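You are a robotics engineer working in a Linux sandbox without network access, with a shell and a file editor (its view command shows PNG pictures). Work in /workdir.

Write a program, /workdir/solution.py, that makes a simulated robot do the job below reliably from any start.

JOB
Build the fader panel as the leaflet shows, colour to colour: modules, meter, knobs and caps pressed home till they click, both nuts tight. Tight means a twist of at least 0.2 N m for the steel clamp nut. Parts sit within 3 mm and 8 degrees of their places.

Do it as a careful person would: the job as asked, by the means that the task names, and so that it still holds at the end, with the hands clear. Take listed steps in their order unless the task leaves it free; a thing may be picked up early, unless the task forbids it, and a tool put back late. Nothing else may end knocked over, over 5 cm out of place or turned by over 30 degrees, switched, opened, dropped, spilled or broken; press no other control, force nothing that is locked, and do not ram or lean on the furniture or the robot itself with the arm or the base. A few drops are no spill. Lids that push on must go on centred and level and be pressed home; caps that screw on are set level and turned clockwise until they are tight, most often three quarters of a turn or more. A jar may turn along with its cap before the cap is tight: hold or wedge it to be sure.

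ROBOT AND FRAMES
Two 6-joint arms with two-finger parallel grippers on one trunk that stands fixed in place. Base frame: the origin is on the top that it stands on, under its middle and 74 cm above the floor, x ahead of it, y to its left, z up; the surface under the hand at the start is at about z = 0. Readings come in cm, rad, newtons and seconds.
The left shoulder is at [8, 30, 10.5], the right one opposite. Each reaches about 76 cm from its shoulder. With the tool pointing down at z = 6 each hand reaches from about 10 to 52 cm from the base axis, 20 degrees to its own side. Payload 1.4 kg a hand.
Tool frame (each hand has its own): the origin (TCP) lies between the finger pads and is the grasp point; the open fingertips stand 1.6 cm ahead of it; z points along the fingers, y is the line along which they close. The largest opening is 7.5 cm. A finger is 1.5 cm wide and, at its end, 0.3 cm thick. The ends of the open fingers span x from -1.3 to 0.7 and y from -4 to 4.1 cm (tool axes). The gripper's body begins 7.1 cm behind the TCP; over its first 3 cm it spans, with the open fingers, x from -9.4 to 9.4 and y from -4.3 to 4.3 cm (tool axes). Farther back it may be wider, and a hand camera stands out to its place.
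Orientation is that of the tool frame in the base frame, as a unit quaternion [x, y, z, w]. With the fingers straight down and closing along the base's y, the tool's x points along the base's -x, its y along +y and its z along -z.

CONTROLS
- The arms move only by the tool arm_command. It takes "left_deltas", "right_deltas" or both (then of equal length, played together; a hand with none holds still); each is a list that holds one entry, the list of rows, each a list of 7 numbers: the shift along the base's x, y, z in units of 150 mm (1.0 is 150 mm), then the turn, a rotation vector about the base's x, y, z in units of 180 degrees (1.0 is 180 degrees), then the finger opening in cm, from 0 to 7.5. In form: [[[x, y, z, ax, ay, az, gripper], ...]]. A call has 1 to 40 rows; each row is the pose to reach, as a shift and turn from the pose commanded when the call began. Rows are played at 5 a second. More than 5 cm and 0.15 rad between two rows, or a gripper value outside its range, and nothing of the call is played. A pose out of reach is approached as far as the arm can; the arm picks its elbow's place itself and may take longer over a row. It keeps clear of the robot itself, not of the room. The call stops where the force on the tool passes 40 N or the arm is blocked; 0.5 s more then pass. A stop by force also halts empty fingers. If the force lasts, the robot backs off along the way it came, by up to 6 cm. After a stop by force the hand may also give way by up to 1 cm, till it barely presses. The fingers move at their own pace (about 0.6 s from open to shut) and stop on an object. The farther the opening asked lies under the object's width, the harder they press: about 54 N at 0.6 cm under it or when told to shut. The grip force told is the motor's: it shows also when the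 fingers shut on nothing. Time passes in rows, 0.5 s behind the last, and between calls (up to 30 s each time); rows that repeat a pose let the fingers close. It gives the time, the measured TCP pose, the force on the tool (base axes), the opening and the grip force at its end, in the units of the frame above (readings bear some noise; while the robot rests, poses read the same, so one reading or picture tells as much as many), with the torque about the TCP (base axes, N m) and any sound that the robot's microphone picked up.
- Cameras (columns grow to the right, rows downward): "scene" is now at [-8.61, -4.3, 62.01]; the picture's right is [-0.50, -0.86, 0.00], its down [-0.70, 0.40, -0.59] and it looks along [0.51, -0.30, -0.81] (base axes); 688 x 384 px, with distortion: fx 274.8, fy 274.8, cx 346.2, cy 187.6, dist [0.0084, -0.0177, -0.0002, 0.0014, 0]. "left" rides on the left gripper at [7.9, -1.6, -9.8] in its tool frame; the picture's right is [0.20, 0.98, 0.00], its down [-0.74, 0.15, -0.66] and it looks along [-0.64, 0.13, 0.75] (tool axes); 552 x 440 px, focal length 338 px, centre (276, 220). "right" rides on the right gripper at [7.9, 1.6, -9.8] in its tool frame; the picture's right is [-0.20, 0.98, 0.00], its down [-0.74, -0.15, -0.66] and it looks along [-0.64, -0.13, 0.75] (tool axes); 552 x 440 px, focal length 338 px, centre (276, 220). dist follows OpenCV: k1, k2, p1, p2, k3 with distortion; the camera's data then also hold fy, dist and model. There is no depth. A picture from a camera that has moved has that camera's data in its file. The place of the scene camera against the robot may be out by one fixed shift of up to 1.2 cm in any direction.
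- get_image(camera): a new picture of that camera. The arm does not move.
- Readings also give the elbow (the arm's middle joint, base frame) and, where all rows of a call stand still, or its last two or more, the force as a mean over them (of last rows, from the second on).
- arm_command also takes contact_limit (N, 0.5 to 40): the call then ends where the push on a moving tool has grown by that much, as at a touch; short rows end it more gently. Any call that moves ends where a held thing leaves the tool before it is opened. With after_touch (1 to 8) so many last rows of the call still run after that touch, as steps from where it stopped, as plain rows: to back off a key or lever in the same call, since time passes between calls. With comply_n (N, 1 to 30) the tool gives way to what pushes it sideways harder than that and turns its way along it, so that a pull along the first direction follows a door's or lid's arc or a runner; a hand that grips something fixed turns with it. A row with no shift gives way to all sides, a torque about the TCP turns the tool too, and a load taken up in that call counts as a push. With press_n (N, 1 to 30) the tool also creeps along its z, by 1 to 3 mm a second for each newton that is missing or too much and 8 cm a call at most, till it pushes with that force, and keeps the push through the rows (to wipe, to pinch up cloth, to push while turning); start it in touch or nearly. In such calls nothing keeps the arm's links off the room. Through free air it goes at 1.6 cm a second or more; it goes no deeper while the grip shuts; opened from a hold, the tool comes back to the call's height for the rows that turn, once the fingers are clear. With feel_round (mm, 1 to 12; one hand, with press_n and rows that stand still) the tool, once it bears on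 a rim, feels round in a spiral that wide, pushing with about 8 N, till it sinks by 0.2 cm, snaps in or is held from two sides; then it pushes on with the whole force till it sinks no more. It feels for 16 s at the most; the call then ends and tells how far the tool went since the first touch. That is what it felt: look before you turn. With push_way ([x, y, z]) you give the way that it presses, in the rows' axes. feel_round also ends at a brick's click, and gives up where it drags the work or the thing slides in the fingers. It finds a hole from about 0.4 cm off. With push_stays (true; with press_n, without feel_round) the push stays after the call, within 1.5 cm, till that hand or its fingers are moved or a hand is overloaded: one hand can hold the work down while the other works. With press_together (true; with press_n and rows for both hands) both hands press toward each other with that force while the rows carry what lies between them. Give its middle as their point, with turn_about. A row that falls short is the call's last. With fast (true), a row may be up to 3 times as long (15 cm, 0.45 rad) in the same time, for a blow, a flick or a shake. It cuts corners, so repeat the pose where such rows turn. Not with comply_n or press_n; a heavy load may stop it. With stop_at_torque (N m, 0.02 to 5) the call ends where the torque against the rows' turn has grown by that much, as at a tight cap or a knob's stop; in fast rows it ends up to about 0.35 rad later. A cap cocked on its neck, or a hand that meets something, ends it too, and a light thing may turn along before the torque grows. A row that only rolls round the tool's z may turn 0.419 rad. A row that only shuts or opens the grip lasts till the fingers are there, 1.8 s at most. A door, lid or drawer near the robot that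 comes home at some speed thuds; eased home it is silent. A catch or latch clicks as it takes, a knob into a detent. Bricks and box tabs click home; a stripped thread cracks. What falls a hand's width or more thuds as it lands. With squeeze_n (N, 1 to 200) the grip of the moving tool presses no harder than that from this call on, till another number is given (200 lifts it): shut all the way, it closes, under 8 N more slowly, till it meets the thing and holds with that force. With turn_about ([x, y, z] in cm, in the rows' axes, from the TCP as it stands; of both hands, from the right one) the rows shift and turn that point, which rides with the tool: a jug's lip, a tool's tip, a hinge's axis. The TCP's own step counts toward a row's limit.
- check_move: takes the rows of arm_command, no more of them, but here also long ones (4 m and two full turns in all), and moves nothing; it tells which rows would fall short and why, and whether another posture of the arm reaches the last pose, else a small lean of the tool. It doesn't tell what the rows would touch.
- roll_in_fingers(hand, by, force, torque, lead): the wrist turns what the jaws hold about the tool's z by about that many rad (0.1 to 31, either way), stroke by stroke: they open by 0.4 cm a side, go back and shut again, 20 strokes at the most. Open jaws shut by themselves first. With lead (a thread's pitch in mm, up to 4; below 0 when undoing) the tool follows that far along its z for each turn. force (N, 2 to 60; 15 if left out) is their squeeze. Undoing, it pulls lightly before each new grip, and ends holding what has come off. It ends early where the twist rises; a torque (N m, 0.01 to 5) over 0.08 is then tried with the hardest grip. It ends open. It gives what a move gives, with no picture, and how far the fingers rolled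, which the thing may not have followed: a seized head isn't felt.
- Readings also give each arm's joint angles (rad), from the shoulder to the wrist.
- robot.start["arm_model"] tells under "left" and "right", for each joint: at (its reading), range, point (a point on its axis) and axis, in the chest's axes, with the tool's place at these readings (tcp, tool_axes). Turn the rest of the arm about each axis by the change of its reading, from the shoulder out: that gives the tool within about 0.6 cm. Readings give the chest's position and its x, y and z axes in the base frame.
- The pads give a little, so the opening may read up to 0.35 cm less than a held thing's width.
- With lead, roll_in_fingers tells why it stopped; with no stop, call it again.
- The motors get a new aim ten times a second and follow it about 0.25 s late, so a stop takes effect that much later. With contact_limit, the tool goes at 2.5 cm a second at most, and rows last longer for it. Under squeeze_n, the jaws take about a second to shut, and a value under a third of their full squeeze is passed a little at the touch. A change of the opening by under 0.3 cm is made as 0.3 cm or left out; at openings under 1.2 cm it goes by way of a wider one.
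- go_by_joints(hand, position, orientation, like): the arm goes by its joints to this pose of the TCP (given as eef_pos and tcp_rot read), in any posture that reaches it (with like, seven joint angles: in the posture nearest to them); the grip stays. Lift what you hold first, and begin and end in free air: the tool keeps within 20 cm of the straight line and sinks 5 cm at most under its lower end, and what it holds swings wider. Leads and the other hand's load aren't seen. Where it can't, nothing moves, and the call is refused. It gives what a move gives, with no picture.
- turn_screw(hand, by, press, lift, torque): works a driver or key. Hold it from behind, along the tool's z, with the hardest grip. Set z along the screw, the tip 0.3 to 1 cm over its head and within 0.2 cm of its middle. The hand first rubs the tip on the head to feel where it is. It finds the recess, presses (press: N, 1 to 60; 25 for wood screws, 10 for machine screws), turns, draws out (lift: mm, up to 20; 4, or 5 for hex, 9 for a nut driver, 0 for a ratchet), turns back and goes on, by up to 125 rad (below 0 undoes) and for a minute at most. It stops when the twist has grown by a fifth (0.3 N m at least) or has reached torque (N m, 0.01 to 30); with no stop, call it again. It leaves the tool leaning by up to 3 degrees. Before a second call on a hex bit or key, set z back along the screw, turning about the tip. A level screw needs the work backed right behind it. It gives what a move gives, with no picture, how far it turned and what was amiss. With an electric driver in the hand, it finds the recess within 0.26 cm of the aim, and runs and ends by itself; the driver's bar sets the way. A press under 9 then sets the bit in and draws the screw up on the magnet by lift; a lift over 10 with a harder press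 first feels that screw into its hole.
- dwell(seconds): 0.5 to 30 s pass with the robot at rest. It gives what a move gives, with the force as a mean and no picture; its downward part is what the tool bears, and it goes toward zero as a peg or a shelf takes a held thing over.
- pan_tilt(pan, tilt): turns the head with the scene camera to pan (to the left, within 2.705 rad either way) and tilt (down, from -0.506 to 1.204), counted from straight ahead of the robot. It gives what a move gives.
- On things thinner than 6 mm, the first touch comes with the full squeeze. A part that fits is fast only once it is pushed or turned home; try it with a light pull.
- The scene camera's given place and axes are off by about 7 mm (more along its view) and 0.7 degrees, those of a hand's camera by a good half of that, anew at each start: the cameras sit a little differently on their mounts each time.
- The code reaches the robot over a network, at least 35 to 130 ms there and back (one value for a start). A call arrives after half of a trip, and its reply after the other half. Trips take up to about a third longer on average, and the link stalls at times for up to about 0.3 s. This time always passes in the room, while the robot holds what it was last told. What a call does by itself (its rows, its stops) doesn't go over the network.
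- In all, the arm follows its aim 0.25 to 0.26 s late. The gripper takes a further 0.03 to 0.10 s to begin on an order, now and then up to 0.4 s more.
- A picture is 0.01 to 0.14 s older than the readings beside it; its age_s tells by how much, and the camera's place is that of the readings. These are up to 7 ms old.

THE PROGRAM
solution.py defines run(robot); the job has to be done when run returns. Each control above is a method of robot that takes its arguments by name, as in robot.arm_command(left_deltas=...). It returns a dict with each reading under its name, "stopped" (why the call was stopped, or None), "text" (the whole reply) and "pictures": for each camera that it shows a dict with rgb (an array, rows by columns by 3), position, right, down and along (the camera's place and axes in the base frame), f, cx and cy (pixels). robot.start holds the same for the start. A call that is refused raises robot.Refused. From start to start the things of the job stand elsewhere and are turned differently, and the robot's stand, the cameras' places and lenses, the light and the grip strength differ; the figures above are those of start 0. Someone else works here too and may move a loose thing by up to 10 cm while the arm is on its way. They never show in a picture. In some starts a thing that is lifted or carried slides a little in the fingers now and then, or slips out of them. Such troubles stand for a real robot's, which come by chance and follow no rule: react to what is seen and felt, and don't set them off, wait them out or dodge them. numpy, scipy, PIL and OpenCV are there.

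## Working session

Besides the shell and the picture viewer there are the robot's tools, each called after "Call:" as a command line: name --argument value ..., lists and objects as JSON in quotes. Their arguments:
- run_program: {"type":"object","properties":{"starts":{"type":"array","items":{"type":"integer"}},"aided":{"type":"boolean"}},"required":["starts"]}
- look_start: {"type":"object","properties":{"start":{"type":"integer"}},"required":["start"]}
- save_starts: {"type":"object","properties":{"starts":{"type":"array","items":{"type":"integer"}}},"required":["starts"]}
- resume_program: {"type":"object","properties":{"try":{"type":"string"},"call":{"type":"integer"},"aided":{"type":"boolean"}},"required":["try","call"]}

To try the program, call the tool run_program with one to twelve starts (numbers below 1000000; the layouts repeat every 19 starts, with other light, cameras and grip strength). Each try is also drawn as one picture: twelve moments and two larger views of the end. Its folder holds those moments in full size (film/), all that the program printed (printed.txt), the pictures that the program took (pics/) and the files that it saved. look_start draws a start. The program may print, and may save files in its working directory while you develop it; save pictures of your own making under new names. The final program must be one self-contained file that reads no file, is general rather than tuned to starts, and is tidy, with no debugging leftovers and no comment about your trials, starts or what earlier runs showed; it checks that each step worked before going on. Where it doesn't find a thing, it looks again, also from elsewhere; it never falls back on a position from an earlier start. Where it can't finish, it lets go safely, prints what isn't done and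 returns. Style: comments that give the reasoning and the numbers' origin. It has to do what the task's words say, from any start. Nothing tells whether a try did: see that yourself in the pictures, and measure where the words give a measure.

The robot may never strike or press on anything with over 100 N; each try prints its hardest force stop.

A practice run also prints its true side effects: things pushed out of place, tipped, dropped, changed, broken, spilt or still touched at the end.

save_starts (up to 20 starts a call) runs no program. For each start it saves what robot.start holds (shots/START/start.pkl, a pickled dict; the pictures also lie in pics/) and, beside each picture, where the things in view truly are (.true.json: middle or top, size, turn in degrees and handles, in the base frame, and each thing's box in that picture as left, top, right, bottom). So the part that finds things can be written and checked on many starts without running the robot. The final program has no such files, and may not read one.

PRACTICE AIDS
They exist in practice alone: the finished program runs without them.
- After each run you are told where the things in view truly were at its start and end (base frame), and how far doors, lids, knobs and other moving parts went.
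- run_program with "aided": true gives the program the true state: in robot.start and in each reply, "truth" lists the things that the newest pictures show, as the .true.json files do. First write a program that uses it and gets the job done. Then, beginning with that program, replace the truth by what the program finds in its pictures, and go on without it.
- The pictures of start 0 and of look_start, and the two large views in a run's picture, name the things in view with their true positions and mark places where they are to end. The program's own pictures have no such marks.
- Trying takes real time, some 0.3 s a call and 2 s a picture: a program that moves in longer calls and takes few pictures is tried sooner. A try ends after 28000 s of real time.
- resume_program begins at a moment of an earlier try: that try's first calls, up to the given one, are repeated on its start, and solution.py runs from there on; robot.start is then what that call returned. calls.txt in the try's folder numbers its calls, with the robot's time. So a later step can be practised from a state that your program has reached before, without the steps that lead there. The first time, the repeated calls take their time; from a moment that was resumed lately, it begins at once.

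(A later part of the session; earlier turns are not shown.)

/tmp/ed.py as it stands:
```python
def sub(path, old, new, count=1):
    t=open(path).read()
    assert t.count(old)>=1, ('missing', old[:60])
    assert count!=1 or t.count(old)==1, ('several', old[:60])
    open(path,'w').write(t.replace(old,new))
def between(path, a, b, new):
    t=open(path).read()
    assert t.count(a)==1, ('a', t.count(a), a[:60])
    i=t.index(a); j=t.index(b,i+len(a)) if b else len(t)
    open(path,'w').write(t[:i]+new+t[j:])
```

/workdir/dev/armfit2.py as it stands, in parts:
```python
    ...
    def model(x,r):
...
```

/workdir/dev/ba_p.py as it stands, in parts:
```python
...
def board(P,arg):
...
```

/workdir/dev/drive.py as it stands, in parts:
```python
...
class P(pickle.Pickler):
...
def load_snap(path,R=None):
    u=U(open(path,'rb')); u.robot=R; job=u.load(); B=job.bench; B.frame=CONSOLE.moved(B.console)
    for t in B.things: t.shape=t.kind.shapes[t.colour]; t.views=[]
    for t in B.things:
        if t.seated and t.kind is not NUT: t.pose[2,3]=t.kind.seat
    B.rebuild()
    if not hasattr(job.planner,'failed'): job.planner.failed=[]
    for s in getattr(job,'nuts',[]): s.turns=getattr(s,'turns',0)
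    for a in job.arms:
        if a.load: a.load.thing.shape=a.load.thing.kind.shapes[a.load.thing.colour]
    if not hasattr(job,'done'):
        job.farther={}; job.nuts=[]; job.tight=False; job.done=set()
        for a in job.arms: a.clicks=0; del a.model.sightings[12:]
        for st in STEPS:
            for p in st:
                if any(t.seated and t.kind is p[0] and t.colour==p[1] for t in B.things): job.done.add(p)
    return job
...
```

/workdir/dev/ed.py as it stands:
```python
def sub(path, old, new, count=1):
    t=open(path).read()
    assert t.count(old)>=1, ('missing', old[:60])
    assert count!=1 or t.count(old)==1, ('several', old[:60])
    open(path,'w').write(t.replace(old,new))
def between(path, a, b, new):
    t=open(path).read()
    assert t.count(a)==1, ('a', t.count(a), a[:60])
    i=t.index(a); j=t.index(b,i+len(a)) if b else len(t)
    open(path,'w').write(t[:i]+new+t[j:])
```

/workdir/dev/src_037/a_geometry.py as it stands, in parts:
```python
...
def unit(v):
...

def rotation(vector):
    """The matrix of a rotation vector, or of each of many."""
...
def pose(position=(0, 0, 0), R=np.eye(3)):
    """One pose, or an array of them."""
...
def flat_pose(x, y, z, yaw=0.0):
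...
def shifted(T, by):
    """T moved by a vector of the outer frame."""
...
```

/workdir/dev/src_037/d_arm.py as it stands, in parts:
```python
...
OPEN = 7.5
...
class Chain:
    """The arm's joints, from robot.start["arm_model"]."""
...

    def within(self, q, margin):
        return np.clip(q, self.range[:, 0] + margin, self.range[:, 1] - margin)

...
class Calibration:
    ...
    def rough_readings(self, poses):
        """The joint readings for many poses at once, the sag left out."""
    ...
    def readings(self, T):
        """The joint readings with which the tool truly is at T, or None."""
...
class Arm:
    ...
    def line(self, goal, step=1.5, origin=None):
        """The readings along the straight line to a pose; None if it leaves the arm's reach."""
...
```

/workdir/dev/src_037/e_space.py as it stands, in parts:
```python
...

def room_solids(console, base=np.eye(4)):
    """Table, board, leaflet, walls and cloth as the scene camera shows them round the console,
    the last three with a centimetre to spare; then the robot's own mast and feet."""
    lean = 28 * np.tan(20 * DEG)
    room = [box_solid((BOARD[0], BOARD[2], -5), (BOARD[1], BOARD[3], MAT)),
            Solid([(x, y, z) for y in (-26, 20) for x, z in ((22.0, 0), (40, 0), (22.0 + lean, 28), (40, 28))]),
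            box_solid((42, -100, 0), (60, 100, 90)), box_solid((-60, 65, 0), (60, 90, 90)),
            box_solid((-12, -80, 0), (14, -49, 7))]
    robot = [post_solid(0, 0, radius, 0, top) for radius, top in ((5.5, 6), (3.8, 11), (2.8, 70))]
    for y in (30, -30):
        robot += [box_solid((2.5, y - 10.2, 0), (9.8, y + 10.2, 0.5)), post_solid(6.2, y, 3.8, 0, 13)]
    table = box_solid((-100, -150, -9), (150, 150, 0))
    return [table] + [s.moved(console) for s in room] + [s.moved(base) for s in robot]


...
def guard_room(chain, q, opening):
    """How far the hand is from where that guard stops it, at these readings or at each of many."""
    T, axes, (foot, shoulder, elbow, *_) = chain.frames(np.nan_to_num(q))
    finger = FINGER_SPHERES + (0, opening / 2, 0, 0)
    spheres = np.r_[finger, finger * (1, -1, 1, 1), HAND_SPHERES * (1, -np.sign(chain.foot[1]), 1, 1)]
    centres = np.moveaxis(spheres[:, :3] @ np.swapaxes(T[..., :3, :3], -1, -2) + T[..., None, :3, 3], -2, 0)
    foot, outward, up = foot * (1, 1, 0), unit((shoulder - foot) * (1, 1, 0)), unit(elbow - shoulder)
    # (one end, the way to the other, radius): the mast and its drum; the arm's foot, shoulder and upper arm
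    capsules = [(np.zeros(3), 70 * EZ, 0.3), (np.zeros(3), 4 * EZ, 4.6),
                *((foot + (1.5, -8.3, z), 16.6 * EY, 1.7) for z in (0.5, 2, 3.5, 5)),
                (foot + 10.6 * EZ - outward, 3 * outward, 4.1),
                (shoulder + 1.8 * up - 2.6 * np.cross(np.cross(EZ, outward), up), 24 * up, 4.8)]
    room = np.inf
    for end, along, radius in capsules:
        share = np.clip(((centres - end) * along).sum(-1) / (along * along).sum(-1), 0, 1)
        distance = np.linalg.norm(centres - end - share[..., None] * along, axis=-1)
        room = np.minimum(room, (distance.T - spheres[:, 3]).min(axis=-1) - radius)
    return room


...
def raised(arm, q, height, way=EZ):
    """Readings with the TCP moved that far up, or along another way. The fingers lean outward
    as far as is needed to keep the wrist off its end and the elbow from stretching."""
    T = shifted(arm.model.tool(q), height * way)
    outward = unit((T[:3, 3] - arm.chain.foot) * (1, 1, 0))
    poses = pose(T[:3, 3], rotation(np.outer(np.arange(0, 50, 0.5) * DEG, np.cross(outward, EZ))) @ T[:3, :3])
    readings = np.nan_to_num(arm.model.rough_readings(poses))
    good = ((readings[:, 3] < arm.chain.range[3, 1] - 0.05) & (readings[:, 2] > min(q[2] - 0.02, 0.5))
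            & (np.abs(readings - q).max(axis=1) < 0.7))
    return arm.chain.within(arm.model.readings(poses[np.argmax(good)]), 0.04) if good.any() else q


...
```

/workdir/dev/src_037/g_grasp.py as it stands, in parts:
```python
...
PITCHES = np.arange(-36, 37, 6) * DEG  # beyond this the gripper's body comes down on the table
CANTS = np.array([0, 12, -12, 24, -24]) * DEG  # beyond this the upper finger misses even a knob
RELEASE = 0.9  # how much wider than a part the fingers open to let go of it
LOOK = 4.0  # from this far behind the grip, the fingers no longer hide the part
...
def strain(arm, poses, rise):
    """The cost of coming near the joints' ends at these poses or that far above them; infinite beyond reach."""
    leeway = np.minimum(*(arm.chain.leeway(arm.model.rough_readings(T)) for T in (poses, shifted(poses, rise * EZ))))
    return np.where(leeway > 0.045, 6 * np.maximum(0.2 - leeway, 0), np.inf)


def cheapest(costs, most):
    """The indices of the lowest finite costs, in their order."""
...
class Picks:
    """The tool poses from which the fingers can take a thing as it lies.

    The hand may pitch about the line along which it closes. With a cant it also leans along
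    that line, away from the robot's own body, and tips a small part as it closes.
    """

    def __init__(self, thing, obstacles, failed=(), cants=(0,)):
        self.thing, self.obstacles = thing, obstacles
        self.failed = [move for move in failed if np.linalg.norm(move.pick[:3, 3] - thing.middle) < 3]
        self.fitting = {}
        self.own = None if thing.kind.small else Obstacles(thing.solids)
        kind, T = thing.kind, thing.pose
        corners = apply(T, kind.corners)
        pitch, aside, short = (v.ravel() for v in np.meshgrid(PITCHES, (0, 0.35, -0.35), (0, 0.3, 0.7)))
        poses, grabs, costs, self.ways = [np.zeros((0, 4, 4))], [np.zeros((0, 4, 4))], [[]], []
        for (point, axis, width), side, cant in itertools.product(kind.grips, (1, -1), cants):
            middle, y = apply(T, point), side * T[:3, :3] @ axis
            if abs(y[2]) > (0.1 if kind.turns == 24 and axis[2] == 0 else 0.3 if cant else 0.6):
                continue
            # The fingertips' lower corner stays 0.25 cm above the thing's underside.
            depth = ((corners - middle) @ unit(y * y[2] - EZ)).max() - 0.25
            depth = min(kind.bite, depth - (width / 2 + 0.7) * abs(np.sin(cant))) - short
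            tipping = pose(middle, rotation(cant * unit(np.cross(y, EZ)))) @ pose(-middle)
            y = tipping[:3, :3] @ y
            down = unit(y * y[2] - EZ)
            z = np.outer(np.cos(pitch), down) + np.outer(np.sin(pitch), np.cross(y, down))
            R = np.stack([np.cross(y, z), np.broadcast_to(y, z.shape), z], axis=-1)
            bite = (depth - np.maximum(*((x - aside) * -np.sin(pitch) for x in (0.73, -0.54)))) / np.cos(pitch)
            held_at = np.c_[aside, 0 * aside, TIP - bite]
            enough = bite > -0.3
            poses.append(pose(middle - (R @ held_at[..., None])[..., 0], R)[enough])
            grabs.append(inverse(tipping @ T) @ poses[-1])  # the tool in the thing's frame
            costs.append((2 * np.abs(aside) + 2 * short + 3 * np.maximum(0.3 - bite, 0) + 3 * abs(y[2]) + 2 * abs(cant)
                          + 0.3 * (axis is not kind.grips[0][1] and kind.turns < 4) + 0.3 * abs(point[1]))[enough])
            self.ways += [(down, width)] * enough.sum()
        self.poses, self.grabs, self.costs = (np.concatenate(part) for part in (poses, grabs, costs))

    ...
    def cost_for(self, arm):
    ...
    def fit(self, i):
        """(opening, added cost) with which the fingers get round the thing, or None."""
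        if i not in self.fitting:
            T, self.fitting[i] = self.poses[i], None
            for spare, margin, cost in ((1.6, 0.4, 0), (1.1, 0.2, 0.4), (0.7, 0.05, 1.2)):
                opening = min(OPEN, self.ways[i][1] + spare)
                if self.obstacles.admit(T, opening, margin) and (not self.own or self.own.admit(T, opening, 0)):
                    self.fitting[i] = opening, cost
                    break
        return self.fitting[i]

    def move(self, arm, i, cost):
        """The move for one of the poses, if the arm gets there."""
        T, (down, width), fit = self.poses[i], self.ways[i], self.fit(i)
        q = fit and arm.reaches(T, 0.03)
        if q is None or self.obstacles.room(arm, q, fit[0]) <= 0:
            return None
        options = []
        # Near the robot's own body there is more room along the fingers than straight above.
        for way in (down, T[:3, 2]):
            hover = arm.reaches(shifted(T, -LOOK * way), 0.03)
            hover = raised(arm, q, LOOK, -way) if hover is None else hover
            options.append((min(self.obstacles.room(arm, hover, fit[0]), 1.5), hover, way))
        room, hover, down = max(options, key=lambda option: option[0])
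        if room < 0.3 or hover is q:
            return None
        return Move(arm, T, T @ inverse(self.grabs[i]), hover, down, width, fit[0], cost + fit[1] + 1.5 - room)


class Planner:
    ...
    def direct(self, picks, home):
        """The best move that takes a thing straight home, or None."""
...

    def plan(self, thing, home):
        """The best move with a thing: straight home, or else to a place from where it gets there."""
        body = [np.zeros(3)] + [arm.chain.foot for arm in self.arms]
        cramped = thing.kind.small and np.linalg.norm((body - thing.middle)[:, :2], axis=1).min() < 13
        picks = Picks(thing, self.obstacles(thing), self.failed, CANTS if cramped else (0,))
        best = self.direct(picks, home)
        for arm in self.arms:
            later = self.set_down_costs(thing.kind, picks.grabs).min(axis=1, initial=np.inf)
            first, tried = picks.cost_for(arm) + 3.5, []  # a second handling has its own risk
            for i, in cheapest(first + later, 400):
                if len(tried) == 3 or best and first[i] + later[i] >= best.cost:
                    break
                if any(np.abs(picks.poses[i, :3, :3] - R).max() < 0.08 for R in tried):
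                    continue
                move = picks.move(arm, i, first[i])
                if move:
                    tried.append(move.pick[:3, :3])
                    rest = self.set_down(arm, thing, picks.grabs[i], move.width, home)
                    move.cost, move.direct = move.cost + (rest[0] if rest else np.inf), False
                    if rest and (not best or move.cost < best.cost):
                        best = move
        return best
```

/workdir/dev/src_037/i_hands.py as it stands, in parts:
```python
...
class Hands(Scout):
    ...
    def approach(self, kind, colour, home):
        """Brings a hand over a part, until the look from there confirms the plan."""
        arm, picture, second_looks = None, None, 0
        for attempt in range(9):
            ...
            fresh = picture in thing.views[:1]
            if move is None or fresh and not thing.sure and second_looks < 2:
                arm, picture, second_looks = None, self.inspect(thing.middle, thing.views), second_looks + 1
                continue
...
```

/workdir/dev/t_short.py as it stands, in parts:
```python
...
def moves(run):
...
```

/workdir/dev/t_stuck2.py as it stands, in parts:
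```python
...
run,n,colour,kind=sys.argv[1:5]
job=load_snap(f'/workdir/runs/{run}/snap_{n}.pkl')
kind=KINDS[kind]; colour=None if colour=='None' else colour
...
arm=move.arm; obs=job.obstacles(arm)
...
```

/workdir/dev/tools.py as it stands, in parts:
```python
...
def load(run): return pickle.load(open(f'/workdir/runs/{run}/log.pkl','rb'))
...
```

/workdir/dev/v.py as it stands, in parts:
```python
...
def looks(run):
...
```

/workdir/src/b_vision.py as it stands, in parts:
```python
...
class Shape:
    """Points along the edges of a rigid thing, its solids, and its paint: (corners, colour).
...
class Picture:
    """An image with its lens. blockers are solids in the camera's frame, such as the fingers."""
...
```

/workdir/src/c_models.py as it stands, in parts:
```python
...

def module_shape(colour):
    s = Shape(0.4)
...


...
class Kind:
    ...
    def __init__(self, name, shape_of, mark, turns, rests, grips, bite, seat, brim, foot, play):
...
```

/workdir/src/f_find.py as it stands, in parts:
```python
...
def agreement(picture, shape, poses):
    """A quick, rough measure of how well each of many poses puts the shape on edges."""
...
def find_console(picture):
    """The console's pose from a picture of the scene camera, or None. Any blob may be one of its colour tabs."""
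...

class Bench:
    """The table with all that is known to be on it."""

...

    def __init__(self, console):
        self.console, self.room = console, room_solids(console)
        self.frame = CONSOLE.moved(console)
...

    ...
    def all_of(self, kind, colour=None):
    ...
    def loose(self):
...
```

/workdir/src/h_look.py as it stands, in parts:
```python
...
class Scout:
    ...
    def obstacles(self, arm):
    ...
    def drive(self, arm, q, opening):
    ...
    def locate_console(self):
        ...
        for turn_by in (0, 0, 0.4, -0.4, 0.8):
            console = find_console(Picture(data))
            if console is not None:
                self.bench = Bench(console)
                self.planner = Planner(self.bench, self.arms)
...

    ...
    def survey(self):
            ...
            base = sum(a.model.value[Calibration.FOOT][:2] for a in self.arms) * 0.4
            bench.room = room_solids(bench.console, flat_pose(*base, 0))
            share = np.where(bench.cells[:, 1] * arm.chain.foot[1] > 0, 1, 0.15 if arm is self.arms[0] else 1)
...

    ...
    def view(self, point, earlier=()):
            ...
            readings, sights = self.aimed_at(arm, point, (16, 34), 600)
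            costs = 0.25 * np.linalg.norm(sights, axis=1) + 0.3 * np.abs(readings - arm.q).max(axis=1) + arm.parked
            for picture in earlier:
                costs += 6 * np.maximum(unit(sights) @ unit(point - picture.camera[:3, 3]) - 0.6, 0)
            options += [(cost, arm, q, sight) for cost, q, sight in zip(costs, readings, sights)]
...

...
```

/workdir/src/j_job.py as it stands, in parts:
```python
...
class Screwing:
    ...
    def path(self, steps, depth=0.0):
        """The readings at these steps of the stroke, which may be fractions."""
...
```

```bash
cd /workdir && awk '$1>=850 && $1<=915' runs/037_start32/dev.txt | cut -c1-330 | grep -v look; cat dev/t_stuck2.py; grep -n "=====\|TROUBLE" runs/037_start30/dev.txt | sed -n 14,30p
```

```text
851 1146s  ## home knob right [-0.14 -0.03  0.08] 0.08 [-0.31  1.22 -0.14] cam [ 0.02 -0.01 -0.16] -0.14
856 1150s  confirm green knob 0.86 56 [0.   0.01 0.03] [ 0.52 -0.61  0.02]
856 1150s ===== red fader cap cpu 65
856 1150s  plan red fader cap [ 9.57 15.31  0.63] 0 0.04 True ('right', True, 0.2, 0, 3.0)
859 1158s  plan red fader cap [ 9.43 15.09  0.72] 0 0.03 True ('right', True, 0.0, 0, 3.0)
860 1159s    ! arm_command None ["right hand out of reach, approached as far as the arm can: row 1 (row 1: the arm would meet the robot's body; short by 0.5 cm and 0.017 rad)"]
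862 1160s    ! arm_command None ["right hand out of reach, approached as far as the arm can: row 1 (row 1: the arm would meet the robot's body; short by 3.1 cm and 0.017 rad)"]
864 1161s    ! arm_command None ["right hand out of reach, approached as far as the arm can: row 1 (row 1: the arm would meet the robot's body; short by 3.0 cm and 0.017 rad)"]
866 1162s    ! arm_command None ["right hand out of reach, approached as far as the arm can: row 1 (row 1: the arm would meet the robot's body; short by 3.0 cm and 0.017 rad)"]
866 1162s  at pick [0.13 0.02 3.05] [1.1 4.9 1.6]
871 1165s TROUBLE the fingers didn't get the red fader cap as planned
871 1165s  inspect [ 9.43 15.09  0.72]
871 1165s  sweep 0 [ 9.43 15.09  0.72]
878 1180s  plan red fader cap [ 9.33 15.03  0.63] 0 0.03 True ('right', True, 1.3, 0, 3.0)
884 1195s  plan red fader cap [ 9.52 15.12  0.73] 0 0.03 True ('right', True, 1.2, 0, 3.0)
885 1196s    ! arm_command None ["right hand out of reach, approached as far as the arm can: row 1 (row 1: the arm would meet the robot's body; short by 0.7 cm and 0.017 rad)"]
887 1197s    ! arm_command None ["right hand out of reach, approached as far as the arm can: row 1 (row 1: the arm would meet the robot's body; short by 3.3 cm and 0.035 rad)"]
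889 1198s    ! arm_command None ["right hand out of reach, approached as far as the arm can: row 1 (row 1: the arm would meet the robot's body; short by 3.4 cm and 0.035 rad)"]
891 1199s    ! arm_command None ["right hand out of reach, approached as far as the arm can: row 1 (row 1: the arm would meet the robot's body; short by 3.2 cm and 0.035 rad)"]
891 1199s  at pick [-0.19 -0.09  3.13] [0.1 4.7 0.1]
897 1204s TROUBLE the fingers didn't get the red fader cap as planned
897 1204s  inspect [ 9.52 15.12  0.73]
902 1210s  plan red fader cap [ 9.31 15.03  0.63] 0 0.02 True ('right', True, 1.4, 6, 4.0)
903 1217s    ! arm_command None ['right hand out of reach, approached as far as the arm can: row 23 (row 23: the arm would meet the other arm; short by 0.7 cm and 0.017 rad)']
903 1217s   fell short [-0.06 -0.01 -0.11  0.11 -0.01 -0.05]
905 1219s    ! arm_command None ['right hand out of reach, approached as far as the arm can: row 2 (row 2: the arm would meet the other arm; short by 2.3 cm and 0.052 rad)']
905 1219s   fell short [-0.06 -0.01 -0.14  0.13 -0.01 -0.05]
907 1220s    ! arm_command None ['right hand out of reach, approached as far as the arm can: row 1 (row 1: the arm would meet the other arm; short by 1.8 cm and 0.035 rad)']
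907 1220s   fell short [-0.06 -0.01 -0.15  0.14 -0.01 -0.05]
907 1220s TROUBLE the right arm doesn't get there
907 1220s  plan red fader cap [ 9.31 15.03  0.63] 0 0.02 True ('left', True, 1.5, 12, 3.0)
911 1231s    ! arm_command None ["left hand out of reach, approached as far as the arm can: row 16 (row 16: the arm would meet the robot's body; short by 0.5 cm and 0.0 rad)"]
911 1231s   fell short [ 0.   -0.   -0.05  0.07 -0.   -0.  ]
914 1236s  plan red fader cap [ 9.19 15.25  0.63] 0 0.02 True ('left', True, 1.5, 12, 3.0)
import sys; sys.path[:0]=['/workdir/dev','/workdir/src']
from drive import *
import base
run,n,colour,kind=sys.argv[1:5]
job=load_snap(f'/workdir/runs/{run}/snap_{n}.pkl')

kind=KINDS[kind]; colour=None if colour=='None' else colour
part=[p for st in STEPS for p in st if p[0] is kind and p[1]==colour][0]
home=job.bench.console@flat_pose(part[2],part[3],kind.seat)
thing=[t for t in job.bench.all_of(kind,colour) if not t.seated][0]
t=time.time(); move=job.planner.plan(thing,home); print("plan",time.time()-t)
arm=move.arm; obs=job.obstacles(arm)
q0=move.hover; print(move.down, move.opening, np.degrees(np.arcsin(move.pick[2,:2])), guard_room(arm.chain,arm.model.readings(move.pick),move.opening))
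print(arm.hand,move.cost,move.direct,move.pick[:3,3],'q',q0,'from',arm.here)
def parts(q,opening):
    points,pad=hand_points(round(opening,1)); read,_,joints=arm.chain.frames(q)
    joints=apply(arm.model.base,joints[2:4]); forearm=joints[0]+np.linspace(0,1,4)[:,None]*(joints[1]-joints[0])
    P=apply(arm.model.tool(q),points)
    per=[(round(float((s.clearance(P)-pad).min()),2),i) for i,s in enumerate(obs.solids)]
    return sorted(per)[:3], round(obs.clearance(forearm,4.5,8.0),2), round(float(guard_room(arm.chain,q,opening)),2)
for h in (0,):
    q=raised(arm,q0,h) if h else q0
    print(h,q,arm.model.tool(q)[:3,3],arm.model.tool(q)[:3,2],parts(q,move.opening))
print([ (a.hand,a.parked,a.q) for a in job.arms])
t=time.time(); legs=plan_way(arm,q0,move.opening,*job.surroundings(arm)); print('plan_way',time.time()-t)
for leg in legs or []:
    print('leg')
    for q in leg: print('  ',q,arm.model.tool(q)[:3,3],parts(q,move.opening))
561:954 1214s ===== green knob cpu 66
607:1039 1365s ===== red fader cap cpu 88
627:1077 1454s TROUBLE no sure way to take the red fader cap
646:1121 1526s TROUBLE no sure way to take the red fader cap
665:1161 1584s TROUBLE no sure way to take the red fader cap
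714:1253 1728s ===== yellow fader cap cpu 124
735:1286 1769s ===== blue fader cap cpu 126
756:1318 1805s ===== green fader cap cpu 127
777:1350 1839s ===== red keycap cpu 129
796:1376 1873s ===== yellow keycap cpu 131
815:1406 1910s ===== blue keycap cpu 133
834:1434 1948s ===== green keycap cpu 134
```

```bash
cd /workdir && python3 - <<'E'
import sys; sys.path.insert(0,'dev')
from ed import *
f='src/e_space.py'
sub(f,'''    # (one end, the way to the other, radius): the mast and its drum; the arm's foot, shoulder and upper arm
    capsules = [(np.zeros(3), 70 * EZ, 0.3), (np.zeros(3), 4 * EZ, 4.6),
                *((foot + (1.5, -8.3, z), 16.6 * EY, 1.7) for z in (0.5, 2, 3.5, 5)),
''','''    other = chain.foot * (1, -1, 0)
    # (one end, the way to the other, radius): the mast and its drum; both feet; the other arm,
    # which is parked upright; this arm's shoulder and upper arm
    capsules = [(np.zeros(3), 70 * EZ, 0.3), (np.zeros(3), 4 * EZ, 4.6),
                *((at + (1.5, -8.3, z), 16.6 * EY, 1.7) for at in (foot, other) for z in (0.5, 2, 3.5, 5)),
                (other + 10.6 * EZ, 25 * EZ, 6.0),
''')
E
python3 dev/t_short.py 037_start32 858 912 | cut -c1-220;  python3 - <<'E'
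import sys; sys.path[:0]=['/workdir/dev','/workdir/src']
from t_short import *
for m in moves('037_start32'):
    if m['hand']=='left' and m['n']<860: q=m['q1']
print(q)
E
```

```text
859 right 4 aim [1.447 0.77  1.18  1.104 1.537 1.688] q1 [1.438 0.759 1.038 1.253 1.557 1.677] F [2.2 5.1 1.5] tcp [ 9.535 15.044  4.816] guard -0.8
861 right 1 aim [1.438 0.756 1.168 1.118 1.537 1.678] q1 [1.438 0.757 1.038 1.25  1.557 1.676] F [1.  4.3 0.8] tcp [ 9.542 15.12   4.907] guard -0.8
863 right 1 aim [1.438 0.754 1.168 1.118 1.537 1.677] q1 [1.438 0.757 1.038 1.25  1.557 1.676] F [0.7 4.  0.1] tcp [ 9.542 15.12   4.907] guard -0.8
865 right 1 aim [1.438 0.754 1.168 1.118 1.537 1.677] q1 [1.438 0.757 1.038 1.25  1.557 1.677] F [1.1 4.9 1.6] tcp [ 9.544 15.124  4.906] guard -0.8
867 right 1 aim [1.438 0.757 1.038 1.25  1.557 1.677] q1 [1.438 0.757 1.038 1.25  1.557 1.677] F [1.07 5.02 0.16] tcp [ 9.544 15.124  4.906] guard -0.8
869 right 4 aim [1.438 0.788 0.877 1.392 1.557 1.678] q1 [1.44  0.763 0.932 1.354 1.555 1.676] F [ 0.41 -0.47 -1.33] tcp [ 9.377 15.002  7.318] guard 0.2
872 right 35 aim [-0.881 -0.134  1.879  1.371  1.58  -0.01 ] q1 [-0.876 -0.124  1.868  1.381  1.592 -0.003] F [ 1.75 -1.28  1.17] tcp [ 19.472 -44.935  14.291] guard 6.4
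874 left 12 aim [ 0.557 -0.272  1.806  1.359  1.151  1.67 ] q1 [ 0.562 -0.26   1.819  1.368  1.169  1.669] F [ 0.44  0.31 -1.  ] tcp [20.715  6.827 21.47 ] guard 13.8
878 left 12 aim [-0.358 -0.089  1.889  1.389  1.581 -0.011] q1 [-0.346 -0.099  1.869  1.391  1.573  0.003] F [ 0.22 -0.82  0.81] tcp [24.183 36.109 13.811] guard 6.3
881 right 36 aim [1.449 0.722 1.043 1.252 1.535 1.687] q1 [1.445 0.749 1.03  1.262 1.541 1.674] F [0.53 4.53 0.97] tcp [ 8.939 15.09   5.527] guard -0.3
884 right 4 aim [1.429 0.771 1.181 1.103 1.557 1.689] q1 [1.442 0.747 1.052 1.244 1.543 1.674] F [0.  4.8 0.7] tcp [ 9.106 15.005  5.051] guard -0.6
886 right 1 aim [1.442 0.744 1.187 1.102 1.563 1.695] q1 [1.442 0.747 1.054 1.241 1.543 1.674] F [-0.1  4.4  1.7] tcp [ 9.109 15.028  5.001] guard -0.7
888 right 1 aim [1.442 0.744 1.187 1.102 1.563 1.695] q1 [1.442 0.747 1.054 1.241 1.543 1.674] F [ 0.4  4.8 -0.2] tcp [ 9.109 15.028  5.001] guard -0.7
890 right 1 aim [1.442 0.744 1.187 1.102 1.563 1.695] q1 [1.442 0.747 1.054 1.241 1.543 1.674] F [0.1 4.7 0.1] tcp [ 9.109 15.028  5.001] guard -0.7
892 right 1 aim [1.442 0.747 1.054 1.241 1.543 1.674] q1 [1.442 0.747 1.054 1.241 1.543 1.674] F [0.78 5.09 0.79] tcp [ 9.109 15.028  5.001] guard -0.7
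894 right 4 aim [1.442 0.777 0.894 1.382 1.543 1.676] q1 [1.442 0.754 0.894 1.374 1.543 1.674] F [-0.42 -3.89 -1.51] tcp [ 9.109 15.333  8.736] guard 1.3
898 right 16 aim [1.463 0.905 0.698 1.426 1.316 1.659] q1 [1.457 0.885 0.7   1.428 1.312 1.651] F [-0.29 -4.39 -1.24] tcp [ 4.979 17.836  9.161] guard -0.9
902 right 27 aim [1.53  0.866 0.764 1.289 1.592 0.208] q1 [1.464 0.878 0.642 1.41  1.574 0.143] F [ 0.8 -0.4  0.3] tcp [11.639 13.631  9.066] guard -4.6
904 right 17 aim [1.53  0.866 0.764 1.289 1.592 0.208] q1 [1.463 0.883 0.607 1.431 1.574 0.143] F [ 0.5 -5.1 -1.5] tcp [11.685 13.704  9.674] guard -4.6
906 right 22 aim [1.53  0.866 0.764 1.289 1.592 0.208] q1 [1.463 0.883 0.606 1.433 1.574 0.143] F [-0.7 -4.8 -1.8] tcp [11.682 13.673  9.699] guard -4.6
908 right 30 aim [-0.88  -0.134  1.882  1.373  1.562 -0.009] q1 [-0.883 -0.112  1.878  1.374  1.571 -0.009] F [ 2.3  -1.4   1.44] tcp [ 19.624 -44.808  13.87 ] guard 6.4
910 left 18 aim [ 0.96  -0.166  2.33   1.186  1.396  0.657] q1 [ 0.956 -0.187  2.262  1.269  1.408  0.648] F [-0.1  0.4  0.7] tcp [ 9.321 14.967  7.158] guard 2.1
912 left 17 aim [ 0.96  -0.166  2.33   1.186  1.406  0.657] q1 [ 0.955 -0.175  2.316  1.203  1.408  0.648] F [ 0.7 -0.1  0.6] tcp [ 9.254 15.135  5.625] guard 1.3
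[[-2.583 -1.536  0.035 -1.536  0.035 -2.059]
 [ 3.019  2.059  3.054  1.536  3.107  2.059]]
[-0.35 -0.11  1.87  1.39  1.57 -0.01]
```

```bash
cd /workdir && python3 - <<'E'
import sys; sys.path.insert(0,'dev')
from ed import *
f='src/e_space.py'
sub(f,'(other + 10.6 * EZ, 25 * EZ, 6.0)','(other + 10.6 * EZ, 25 * EZ, 3.0)')
sub(f,'''def room_solids(console, base=np.eye(4)):''','''def room_solids(console, leaflet, base=np.eye(4)):''')
sub(f,'''    the last three with a centimetre to spare; then the robot's own mast and feet."""''',
'''    the last three with a centimetre to spare; then the robot's own mast and feet.
    leaflet holds the y bounds of that, in the console's frame."""''')
sub(f,'for y in (-26, 20) for x, z','for y in leaflet for x, z')
sub(f,'''    good = ((readings[:, 3] < arm.chain.range[3, 1] - 0.05) & (readings[:, 2] > min(q[2] - 0.02, 0.5))
            & (np.abs(readings - q).max(axis=1) < 0.7))
''','''    good = ((readings[:, 3] < arm.chain.range[3, 1] - 0.05) & (readings[:, 2] > min(q[2] - 0.02, 0.5))
            & (arm.chain.overbend(readings) < arm.chain.overbend(q) + 0.01) & (np.abs(readings - q).max(axis=1) < 0.7))
''')
f='src/d_arm.py'
sub(f,'''    def within(self, q, margin):''','''    def overbend(self, q):
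        """How far (rad) the wrist may fall short of these readings. With the elbow nearly straight,
        a centimetre of error in the arm's place brings it to its stop up to 0.2 rad early."""
        return np.maximum(q[..., 3] - self.range[3, 1] + 0.3 * np.maximum(1.25 - q[..., 2], 0), 0)

    def within(self, q, margin):''')
f='src/c_models.py'
sub(f,'''def module_shape(colour):''','''def leaflet_shape():
    """The side edges of the leaflet, which is 42 cm wide and leans back by 25 degrees behind the board."""
    s, R = Shape(0.7), rotation(25 * DEG * EY)
    for side in (1, -1):
        foot = np.array([22.5, side * 21, 0])
        s.line(foot + 1.5 * R[:, 2], foot + 27 * R[:, 2], -R[:, 0], side * EY)
    return s


def module_shape(colour):''')
f='src/f_find.py'
sub(f,'''class Bench:''','''def find_leaflet(picture, console):
    """The y bounds, in the console's frame, of all places of the leaflet that the picture allows."""
    middles = np.arange(-15, 9, 0.25)
    score = agreement(picture, leaflet_shape(), console @ pose(np.outer(middles, EY)))
    likely = middles[score > score.max() - 1]
    return likely.min() - 22.3, likely.max() + 22.3


class Bench:''')
sub(f,'''    def __init__(self, console):
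        self.console, self.room = console, room_solids(console)''','''    def __init__(self, console, leaflet):
        self.console, self.leaflet, self.room = console, leaflet, room_solids(console, leaflet)''')
f='src/h_look.py'
sub(f,'''            console = find_console(Picture(data))
            if console is not None:
                self.bench = Bench(console)''','''            picture = Picture(data)
            console = find_console(picture)
            if console is not None:
                self.bench = Bench(console, find_leaflet(picture, console))''')
sub(f,'room_solids(bench.console, flat_pose(*base, 0))','room_solids(bench.console, bench.leaflet, flat_pose(*base, 0))')
sub(f,'''.max(axis=1) + arm.parked
''','''.max(axis=1) + arm.parked
            costs += 15 * arm.chain.overbend(readings)
''')
f='src/g_grasp.py'
sub(f,'''RELEASE = 0.9''','''SKEWS = np.array([14, -14, 28, -28]) * DEG
RELEASE = 0.9''')
sub(f,'''    leeway = np.minimum(*(arm.chain.leeway(arm.model.rough_readings(T)) for T in (poses, shifted(poses, rise * EZ))))
    return np.where(leeway > 0.045, 6 * np.maximum(0.2 - leeway, 0), np.inf)''',
'''    low, high = (arm.model.rough_readings(T) for T in (poses, shifted(poses, rise * EZ)))
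    leeway = np.minimum(arm.chain.leeway(low), arm.chain.leeway(high))
    return np.where(leeway > 0.045, 6 * np.maximum(0.2 - leeway, 0) + 12 * arm.chain.overbend(high), np.inf)''')
sub(f,'''    that line, away from the robot's own body, and tips a small part as it closes.
''','''    that line, away from the robot's own body, and tips a small part as it closes. With a skew
    it comes turned about the vertical, and the pads turn the part with them.
''')
sub(f,'failed=(), cants=(0,)):','failed=(), cants=(0,), skews=(0,)):')
sub(f,'''        for (point, axis, width), side, cant in itertools.product(kind.grips, (1, -1), cants):''',
'''        for (point, axis, width), side, cant, skew in itertools.product(kind.grips, (1, -1), cants, skews):''')
sub(f,'''0.3 if cant else 0.6):
                continue
''','''0.3 if cant else 0.6):
                continue
            # Across its length, a part would jam between the pads by its corners instead of turning.
            if skew and np.ptp(corners @ unit(np.cross(y, EZ))) < width - 0.15:
                continue
''')
sub(f,'''rotation(cant * unit(np.cross(y, EZ)))) @ pose(-middle)''','''rotation(skew * EZ) @ rotation(cant * unit(np.cross(y, EZ)))) @ pose(-middle)''')
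sub(f,'''3 * abs(y[2]) + 2 * abs(cant)
''','''3 * abs(y[2])
                          + 2 * abs(cant) + 3 * abs(skew)
''')
sub(f,'''            self.ways += [(down, width)] * enough.sum()''','''            self.ways += [(down, width, (width + 1.4 * abs(np.sin(skew))) / np.cos(skew))] * enough.sum()''')
sub(f,'opening = min(OPEN, self.ways[i][1] + spare)','opening = min(OPEN, self.ways[i][2] + spare)')
sub(f,'T, (down, width), fit =','T, (down, width, _), fit =')
sub(f,'''            hover = raised(arm, q, LOOK, -way) if hover is None else hover
''','''            if hover is None or arm.chain.overbend(hover) > 0:
                hover = raised(arm, q, LOOK, -way)
''')
between(f,'''    def plan(self, thing, home):''','''        best = self.direct(picks, home)''','''    def plan(self, thing, home):
        """The best move with a thing, or None. Skewed grips are the last resort."""
        body = [np.zeros(3)] + [arm.chain.foot for arm in self.arms]
        cramped = thing.kind.small and np.linalg.norm((body - thing.middle)[:, :2], axis=1).min() < 13
        picks = functools.partial(Picks, thing, self.obstacles(thing), self.failed, CANTS if cramped else (0,))
        best = self.choose(picks(), home)
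        if thing.kind.small and (best is None or best.cost > 15):
            best = min(filter(None, (best, self.choose(picks(SKEWS), home))), key=lambda move: move.cost, default=None)
        return best

    def choose(self, picks, home):
        """The best of the picks: straight home, or else to a place from where the thing gets there."""
        thing = picks.thing
''')
f='src/i_hands.py'
sub(f,'''            if move is None or fresh and not thing.sure and second_looks < 2:
''','''            if move is None and second_looks > 2:
                break
            if move is None or fresh and not thing.sure and second_looks < 2:
''')
sub('dev/drive.py',"    if not hasattr(job.planner,'failed')","    if not hasattr(B,'leaflet'): B.leaflet=(-30,20)\n    if not hasattr(job.planner,'failed')")
E
sed -n 607,714p runs/037_start30/dev.txt | grep "plan\|TROUBLE\|lay down" | cut -c1-160 | awk 'NR<4 || NR>24'; python3 dev/t_stuck2.py 037_start30 1039 red "fader cap"; python3 - <<'E'
import sys; sys.path[:0]=['/workdir/dev','/workdir/src']
from v import *
for s in range(19):
    st=pickle.load(open(f'/workdir/shots/{s}/start.pkl','rb')); p=Picture(st['pictures']['scene']); print(s,np.round(find_leaflet(p,find_console(p)),1),end='; ')
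E
```

```text
1039 1365s  plan red fader cap [16.11 30.06  0.69] 90 0.13 False ('left', False, 31.2, 27, 3.0999999999999996)
1044 1377s  plan red fader cap [15.99 29.45  0.68] 90 0.12 False ('left', False, 25.3, 22, 2.0)
1049 1387s  plan red fader cap [16.11 29.54  0.68] 90 0.11 False None
1139 1551s  plan red fader cap [16.1  29.49  0.68] 90 0.2 True None
1143 1557s  plan red fader cap [16.12 29.52  0.68] 90 0.09 True None
1147 1563s  plan red fader cap [16.11 29.49  0.68] 90 0.09 True None
1152 1570s  plan red fader cap [16.11 29.55  0.68] 90 0.13 True None
1157 1577s  plan red fader cap [16.09 29.5   0.68] 90 0.23 True None
1161 1584s TROUBLE no sure way to take the red fader cap
1161 1584s  plan red fader cap [16.12 29.49  0.68] 90 0.11 True None
1166 1592s  plan red fader cap [16.11 29.41  0.68] 90 0.12 True None
1171 1599s  plan red fader cap [16.16 29.48  0.69] 90 0.1 True None
1175 1605s  plan red fader cap [16.13 29.47  0.68] 90 0.11 True None
1180 1612s  plan red fader cap [16.15 29.52  0.69] 90 0.11 True ('left', False, 19.0, 27, 3.0999999999999996)
1183 1619s  plan red fader cap [15.96 29.46  0.68] 90 0.12 True ('left', False, 25.3, 22, 2.0)
1195 1642s  lay down at [31.04 22.54  1.94] 90 16.3
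1201 1648s  plan red fader cap [30.85 22.78  1.63] 90 0.15 False ('left', False, 19.8, 0, 2.9000000000000004)
1203 1654s  plan red fader cap [30.88 22.79  1.64] 90 0.15 False ('left', False, 19.8, 0, 2.9000000000000004)
1207 1666s  plan red fader cap [30.88 22.8   1.72] 90 0.15 True ('left', False, 7.6, 36, 4.0)
1210 1675s  plan red fader cap [30.94 22.82  1.67] 90 0.1 True ('left', False, 7.2, 36, 4.0)
1222 1694s  lay down at [31.04 22.54  1.82] 19 2.6
1228 1700s  plan red fader cap [30.85 22.56  1.67] 0 0.04 True ('left', True, 0.3, 0, 3.0)
1231 1708s  plan red fader cap [30.93 22.53  1.59] 0 0.02 True ('left', True, 0.0, 0, 3.0)
plan 0.8715050220489502
[-0.3  -0.34 -0.89] 3.0999999999999996 [ 23.46 -11.84] 0.01861988204426801
left 31.197423180357045 False [16.25 30.46  2.19] q [-0.45  0.07  2.2   1.3   1.39 -0.15] from [-0.87 -0.11  1.87  1.38  1.57 -0.  ]
0 [-0.45  0.07  2.2   1.3   1.39 -0.15] [17.44 31.81  5.76] [-0.3  -0.34 -0.89] ([(-1.35, 83), (2.11, 10), (2.47, 69)], 8.0, 1.63)
[('left', True, array([-0.87, -0.11,  1.87,  1.38,  1.57,  0.  ])), ('right', False, array([0.7 , 0.55, 1.22, 1.35, 1.54, 1.7 ]))]
plan_way 0.047760963439941406
leg
leg
   [-0.41  0.08  2.02  1.47  1.38 -0.11] [19.44 31.81  9.76] ([(2.65, 83), (5.67, 10), (5.82, 70)], 8.0, 3.17)
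leg
   [-0.41  0.1   2.08  1.39  1.38 -0.11] [19.44 31.81  7.76] ([(0.65, 83), (4.03, 70), (4.11, 10)], 8.0, 3.06)
   [-0.45  0.07  2.2   1.3   1.39 -0.15] [17.44 31.81  5.76] ([(-1.35, 83), (2.11, 10), (2.47, 69)], 8.0, 1.63)
0 [-25.6  19.6]; 1 [-26.  19.]; 2 [-25.6  19.6]; 3 [-25.8  19.6]; 4 [-26.  19.]; 5 [-30.6  14.8]; 6 [-25.8  19.3]; 7 [-25.6  19.6]; 8 [-25.6  19.6]; 9 [-25.6  19.6]; 10 [-27.  18.]; 11 [-25.6  19.3]; 12 [-24.6  20.6]; 13 [-25.8  19.8]; 14 [-25.6  19.6]; 15 [-25.3  19.6]; 16 [-25.6  19.8]; 17 [-26.3  18.8]; 18 [-25.8  19.3]; 
```

```bash
cd /workdir && cat > dev/t_cramp.py <<'E'
import sys; sys.path[:0]=['/workdir/dev','/workdir/src']
from drive import *
from v import looks
job=load_snap('/workdir/runs/037_start30/snap_1039.pkl'); L=looks('037_start30')
home=job.bench.console@flat_pose(POST_X['fader cap'],6.3,FADER.seat)
thing=job.bench.all_of(FADER,'red')[0]
for n in (1049,1143,1157,1171):
    thing.pose=[T for k,c,T,s,d in L[n]['things'] if k=='fader cap' and c=='red'][0]
    print(n,thing.middle,'axes',thing.pose[:3,0],thing.pose[:3,2])
    for skews in ((0,),SKEWS):
        t=time.time(); P=Picks(thing,job.planner.obstacles(thing),(),CANTS,skews)
        for arm in job.arms:
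            c=P.cost_for(arm); i=np.argmin(c); print('  ',arm.hand,len(c),np.isfinite(c).sum(),round(c[i],1),P.poses[i][:3,1],P.poses[i][:3,2],P.fit(i),end='')
        m=job.planner.choose(P,home); print('\n    ->',m and (m.arm.hand,round(m.cost,1),m.opening,m.pick[:3,1],m.pick[:3,2],guard_room(m.arm.chain,m.arm.model.readings(m.pick),m.opening)),round(time.time()-t,1))
print([(str(t),t.middle) for t in job.bench.loose()])
E
python3 dev/t_cramp.py
```

```text
1049 [15.99  29.452  0.682] axes [-0.405  0.914  0.   ] [ 0.914  0.405 -0.   ]
   left 712 233 0.8 [-0.405  0.914  0.   ] [-0.457 -0.202 -0.866] None   right 712 0 inf [-0.405  0.914  0.   ] [ 0.537  0.238 -0.809] None
    -> ('left', 25.3, 2.0, array([ 0.894,  0.396, -0.208]), array([-0.056, -0.363, -0.93 ]), 1.20540659819883) 1.0
   left 1712 681 1.8 [ 0.985  0.172 -0.   ] [-0.101  0.579 -0.809] None   right 1712 11 3.3 [-0.997  0.072  0.   ] [ 0.042  0.586 -0.809] None
    -> None 0.4
1143 [16.098 29.49   0.684] axes [-0.415  0.91  -0.003] [0.91  0.415 0.   ]
   left 712 239 0.8 [-0.415  0.91  -0.003] [-0.454 -0.209 -0.866] None   right 712 0 inf [-0.415  0.91  -0.003] [ 0.536  0.242 -0.809] None
    -> None 0.2
   left 1712 732 1.8 [0.983 0.182 0.   ] [-0.091  0.492 -0.866] None   right 1712 11 3.7 [-0.998  0.061 -0.   ] [ 0.036  0.587 -0.809] None
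    -> None 0.4
1157 [16.107 29.553  0.683] axes [-0.415  0.91  -0.003] [ 0.91   0.415 -0.001]
   left 712 241 0.8 [-0.415  0.91  -0.003] [-0.454 -0.209 -0.866] None   right 712 0 inf [-0.415  0.91  -0.003] [ 0.536  0.242 -0.809] None
    -> None 0.2
   left 1712 742 1.8 [ 0.983  0.182 -0.001] [-0.092  0.491 -0.866] None   right 1712 11 3.5 [-0.998  0.061  0.001] [ 0.035  0.587 -0.809] None
    -> None 0.4
1171 [16.107 29.41   0.683] axes [-0.411  0.912 -0.003] [ 0.912  0.411 -0.001]
   left 712 240 0.8 [-0.411  0.912 -0.003] [-0.455 -0.208 -0.866] None   right 712 0 inf [-0.411  0.912 -0.003] [ 0.537  0.239 -0.809] None
    -> None 0.2
   left 1712 742 1.8 [ 0.984  0.178 -0.001] [-0.09   0.492 -0.866] None   right 1712 12 3.3 [-0.998  0.065  0.001] [ 0.038  0.587 -0.809] None
    -> None 0.4
[('yellow keycap', array([ 41.209, -19.41 ,   1.51 ])), ('yellow fader cap', array([ 48.76 , -32.416,   1.635])), ('green fader cap', array([ 31.562, -36.645,   1.635])), ('red keycap', array([45.739, 22.779,  1.615])), ('blue fader cap', array([ 39.941, -37.874,   1.635])), ('blue keycap', array([49.031, 35.503,  1.639])), ('red fader cap', array([16.107, 29.41 ,  0.683])), ('green keycap', array([23.266, 35.26 ,  1.517]))]
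```

```bash
cd /workdir && python3 - <<'E'
import sys; sys.path.insert(0,'dev')
from ed import *
f='src/g_grasp.py'
sub(f,'''SKEWS = np.array([14, -14, 28, -28]) * DEG
''','''SKEWS = np.array([0, 14, -14, 28, -28]) * DEG
''')
sub(f,'''With a skew
    it comes turned about the vertical, and the pads turn the part with them.
''','''As a last
    resort it takes a part by an end, or comes skewed about the vertical and turns it with the pads.
''')
sub(f,'failed=(), cants=(0,), skews=(0,)):','failed=(), cants=(0,), last_resort=False):')
sub(f,'''        pitch, aside, short = (v.ravel() for v in np.meshgrid(PITCHES, (0, 0.35, -0.35), (0, 0.3, 0.7)))
''','''        asides = (0, 0.35, -0.35) + (0.7, -0.7) * last_resort
        skews = SKEWS if last_resort and (kind.turns < 24 or abs(T[2, 2]) < 0.9) else (0,)
        pitch, aside, short = (v.ravel() for v in np.meshgrid(PITCHES, asides, (0, 0.3, 0.7)))
''')
sub(f,'''"""The best move with a thing, or None. Skewed grips are the last resort."""''','''"""The best move with a thing, or None."""''')
sub(f,'''        picks = functools.partial(Picks, thing, self.obstacles(thing), self.failed, CANTS if cramped else (0,))
        best = self.choose(picks(), home)
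        if thing.kind.small and (best is None or best.cost > 15):
            best = min(filter(None, (best, self.choose(picks(SKEWS), home))), key=lambda move: move.cost, default=None)
        return best
''','''        picks = functools.partial(Picks, thing, self.obstacles(thing), self.failed)
        best = self.choose(picks(CANTS if cramped else (0,)), home)
        if best is None and thing.kind.small:
            best = self.choose(picks(CANTS, last_resort=True), home)
        return best
''')
sub(f,'cheapest(first + later, 400)','cheapest(first + later, 2500)')
sub('dev/t_cramp.py','for skews in ((0,),SKEWS):','for skews in (False,True):')
E
python3 dev/t_cramp.py
```

```text
1049 [15.99  29.452  0.682] axes [-0.405  0.914  0.   ] [ 0.914  0.405 -0.   ]
   left 712 233 0.8 [-0.405  0.914  0.   ] [-0.457 -0.202 -0.866] None   right 712 0 inf [-0.405  0.914  0.   ] [ 0.537  0.238 -0.809] None
    -> ('left', 25.3, 2.0, array([ 0.894,  0.396, -0.208]), array([-0.056, -0.363, -0.93 ]), 1.20540659819883) 1.0
   left 4208 1577 0.8 [-0.405  0.914  0.   ] [-0.457 -0.202 -0.866] None   right 4208 18 3.3 [-0.997  0.072  0.   ] [ 0.042  0.586 -0.809] None
    -> ('left', 11.9, 4.0, array([-0.405,  0.914,  0.   ]), array([-0.457, -0.202, -0.866]), 2.095387980157338) 0.8
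1143 [16.098 29.49   0.684] axes [-0.415  0.91  -0.003] [0.91  0.415 0.   ]
   left 712 239 0.8 [-0.415  0.91  -0.003] [-0.454 -0.209 -0.866] None   right 712 0 inf [-0.415  0.91  -0.003] [ 0.536  0.242 -0.809] None
    -> None 0.2
   left 4208 1676 0.8 [-0.415  0.91  -0.003] [-0.454 -0.209 -0.866] None   right 4208 18 3.7 [-0.998  0.061 -0.   ] [ 0.036  0.587 -0.809] None
    -> ('left', 12.2, 3.5, array([-0.415,  0.91 , -0.003]), array([-0.454, -0.209, -0.866]), 2.1868755747323636) 0.8
1157 [16.107 29.553  0.683] axes [-0.415  0.91  -0.003] [ 0.91   0.415 -0.001]
   left 712 241 0.8 [-0.415  0.91  -0.003] [-0.454 -0.209 -0.866] None   right 712 0 inf [-0.415  0.91  -0.003] [ 0.536  0.242 -0.809] None
    -> None 0.2
   left 4228 1706 0.8 [-0.415  0.91  -0.003] [-0.454 -0.209 -0.866] None   right 4228 16 3.5 [-0.998  0.061  0.001] [ 0.035  0.587 -0.809] None
    -> ('left', 12.3, 3.5, array([-0.415,  0.91 , -0.003]), array([-0.454, -0.209, -0.866]), 2.1746291619248597) 0.8
1171 [16.107 29.41   0.683] axes [-0.411  0.912 -0.003] [ 0.912  0.411 -0.001]
   left 712 240 0.8 [-0.411  0.912 -0.003] [-0.455 -0.208 -0.866] None   right 712 0 inf [-0.411  0.912 -0.003] [ 0.537  0.239 -0.809] None
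    -> None 0.2
   left 4208 1689 0.8 [-0.411  0.912 -0.003] [-0.455 -0.208 -0.866] None   right 4208 19 3.3 [-0.998  0.065  0.001] [ 0.038  0.587 -0.809] None
    -> ('left', 12.2, 3.5, array([-0.411,  0.912, -0.003]), array([-0.455, -0.208, -0.866]), 2.2012625025928694) 0.8
[('yellow keycap', array([ 41.209, -19.41 ,   1.51 ])), ('yellow fader cap', array([ 48.76 , -32.416,   1.635])), ('green fader cap', array([ 31.562, -36.645,   1.635])), ('red keycap', array([45.739, 22.779,  1.615])), ('blue fader cap', array([ 39.941, -37.874,   1.635])), ('blue keycap', array([49.031, 35.503,  1.639])), ('red fader cap', array([16.107, 29.41 ,  0.683])), ('green keycap', array([23.266, 35.26 ,  1.517]))]
```

```bash
cd /workdir && python3 - <<'E'
import sys; sys.path.insert(0,'dev')
from ed import *
sub('src/g_grasp.py','''        if best is None and thing.kind.small:
            best = self.choose(picks(CANTS, last_resort=True), home)
''','''        if thing.kind.small and (best is None or best.cost > 15):
            best = self.choose(picks(CANTS, last_resort=True), home) or best
''')
E
python3 dev/t_stuck2.py 037_start30 1039 red "fader cap" | head -4; cat dev/resume.txt
```

```text
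plan 2.7080202102661133
[-0.  0. -1.] 3.5 [30.    0.16] 2.051334823651249
left 25.915682942559762 False [16.33 30.15  2.5 ] q [-0.28  0.09  2.19  1.37  1.5   0.09] from [-0.87 -0.11  1.87  1.38  1.57 -0.  ]
0 [-0.28  0.09  2.19  1.37  1.5   0.09] [16.34 30.14  6.5 ] [-0.46 -0.2  -0.87] ([(-0.25, 83), (3.45, 10), (3.58, 69)], 8.0, 2.18)
037_start24 452 x_nut
```

Call:
resume_program --try "037_start24" --call 452

```text
start 24: the program ran to its end; ended at 1648 s after 528 calls; force stops 0; side effects: none; picture: runs/041_start24/film.png
truly, at the start (base frame, cm): module clamp bar middle [46.5, -3.5, 2.3], turned -90.0 degrees; red channel module middle [29.5, -26.5, 3.1], turned -90.0 degrees; red gain knob middle [14.9, -23.2, 0.9], turned 130.0 degrees; red fader cap middle [13.0, 10.6, 0.7], turned -169.0 degrees; red square keycap middle [43.5, 39.8, 0.6], turned -150.0 degrees; yellow channel module middle [34.4, -39.7, 3.1], turned -22.0 degrees; yellow gain knob middle [40.6, 15.5, 1.9], turned -87.0 degrees; yellow fader cap middle [42.9, -13.5, 1.7], turned -160.0 degrees; yellow square keycap middle [42.2, -47.7, 1.0], turned -111.0 degrees; blue channel module middle [29.5, 21.5, 3.1], turned -90.0 degrees; blue gain knob middle [14.4, -19.4, 0.9], turned -130.0 degrees; blue fader cap middle [46.9, -30.8, 1.7], turned 34.0 degrees; blue square keycap middle [40.6, 21.8, 1.6], turned -75.0 degrees; green channel module middle [29.5, 13.5, 3.1], turned -90.0 degrees; green gain knob middle [41.6, 35.2, 0.9], turned -103.0 degrees; green fader cap middle [52.4, -45.6, 0.7], turned -151.0 degrees
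truly, at the end (base frame, cm): module clamp bar middle [38.3, -3.4, 5.3], turned -90.0 degrees; red channel module middle [30.0, 2.8, 4.1], turned -90.0 degrees; red gain knob middle [14.9, -23.2, 0.9], turned 130.0 degrees; red fader cap middle [13.0, 10.6, 0.7], turned -169.0 degrees; red square keycap middle [43.5, 39.8, 0.6], turned -150.0 degrees; yellow channel module middle [30.0, -1.4, 4.1], turned -90.0 degrees; yellow gain knob middle [40.6, 15.5, 1.9], turned -87.0 degrees; yellow square keycap middle [42.2, -47.7, 1.0], turned -111.0 degrees; blue channel module middle [30.0, -5.6, 4.1], turned -90.0 degrees; blue gain knob middle [14.4, -19.4, 0.9], turned -130.0 degrees; blue fader cap middle [46.9, -30.8, 1.7], turned 34.0 degrees; blue square keycap middle [40.6, 21.8, 1.6], turned -74.0 degrees; green channel module middle [30.0, -9.8, 4.1], turned -90.0 degrees; green gain knob middle [41.6, 35.2, 0.9], turned -103.0 degrees; green fader cap middle [52.4, -45.6, 0.7], turned -151.0 degrees; green square keycap middle [7.8, 8.4, 0.6], turned -162.0 degrees
UNDONE ['nut', 'red knob', 'yellow knob', 'blue knob', 'green knob', 'red fader cap', 'yellow fader cap', 'blue fader cap', 'green fader cap', 'red keycap', 'yellow keycap', 'blue keycap', 'green keycap', 'tightening the nuts']
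```

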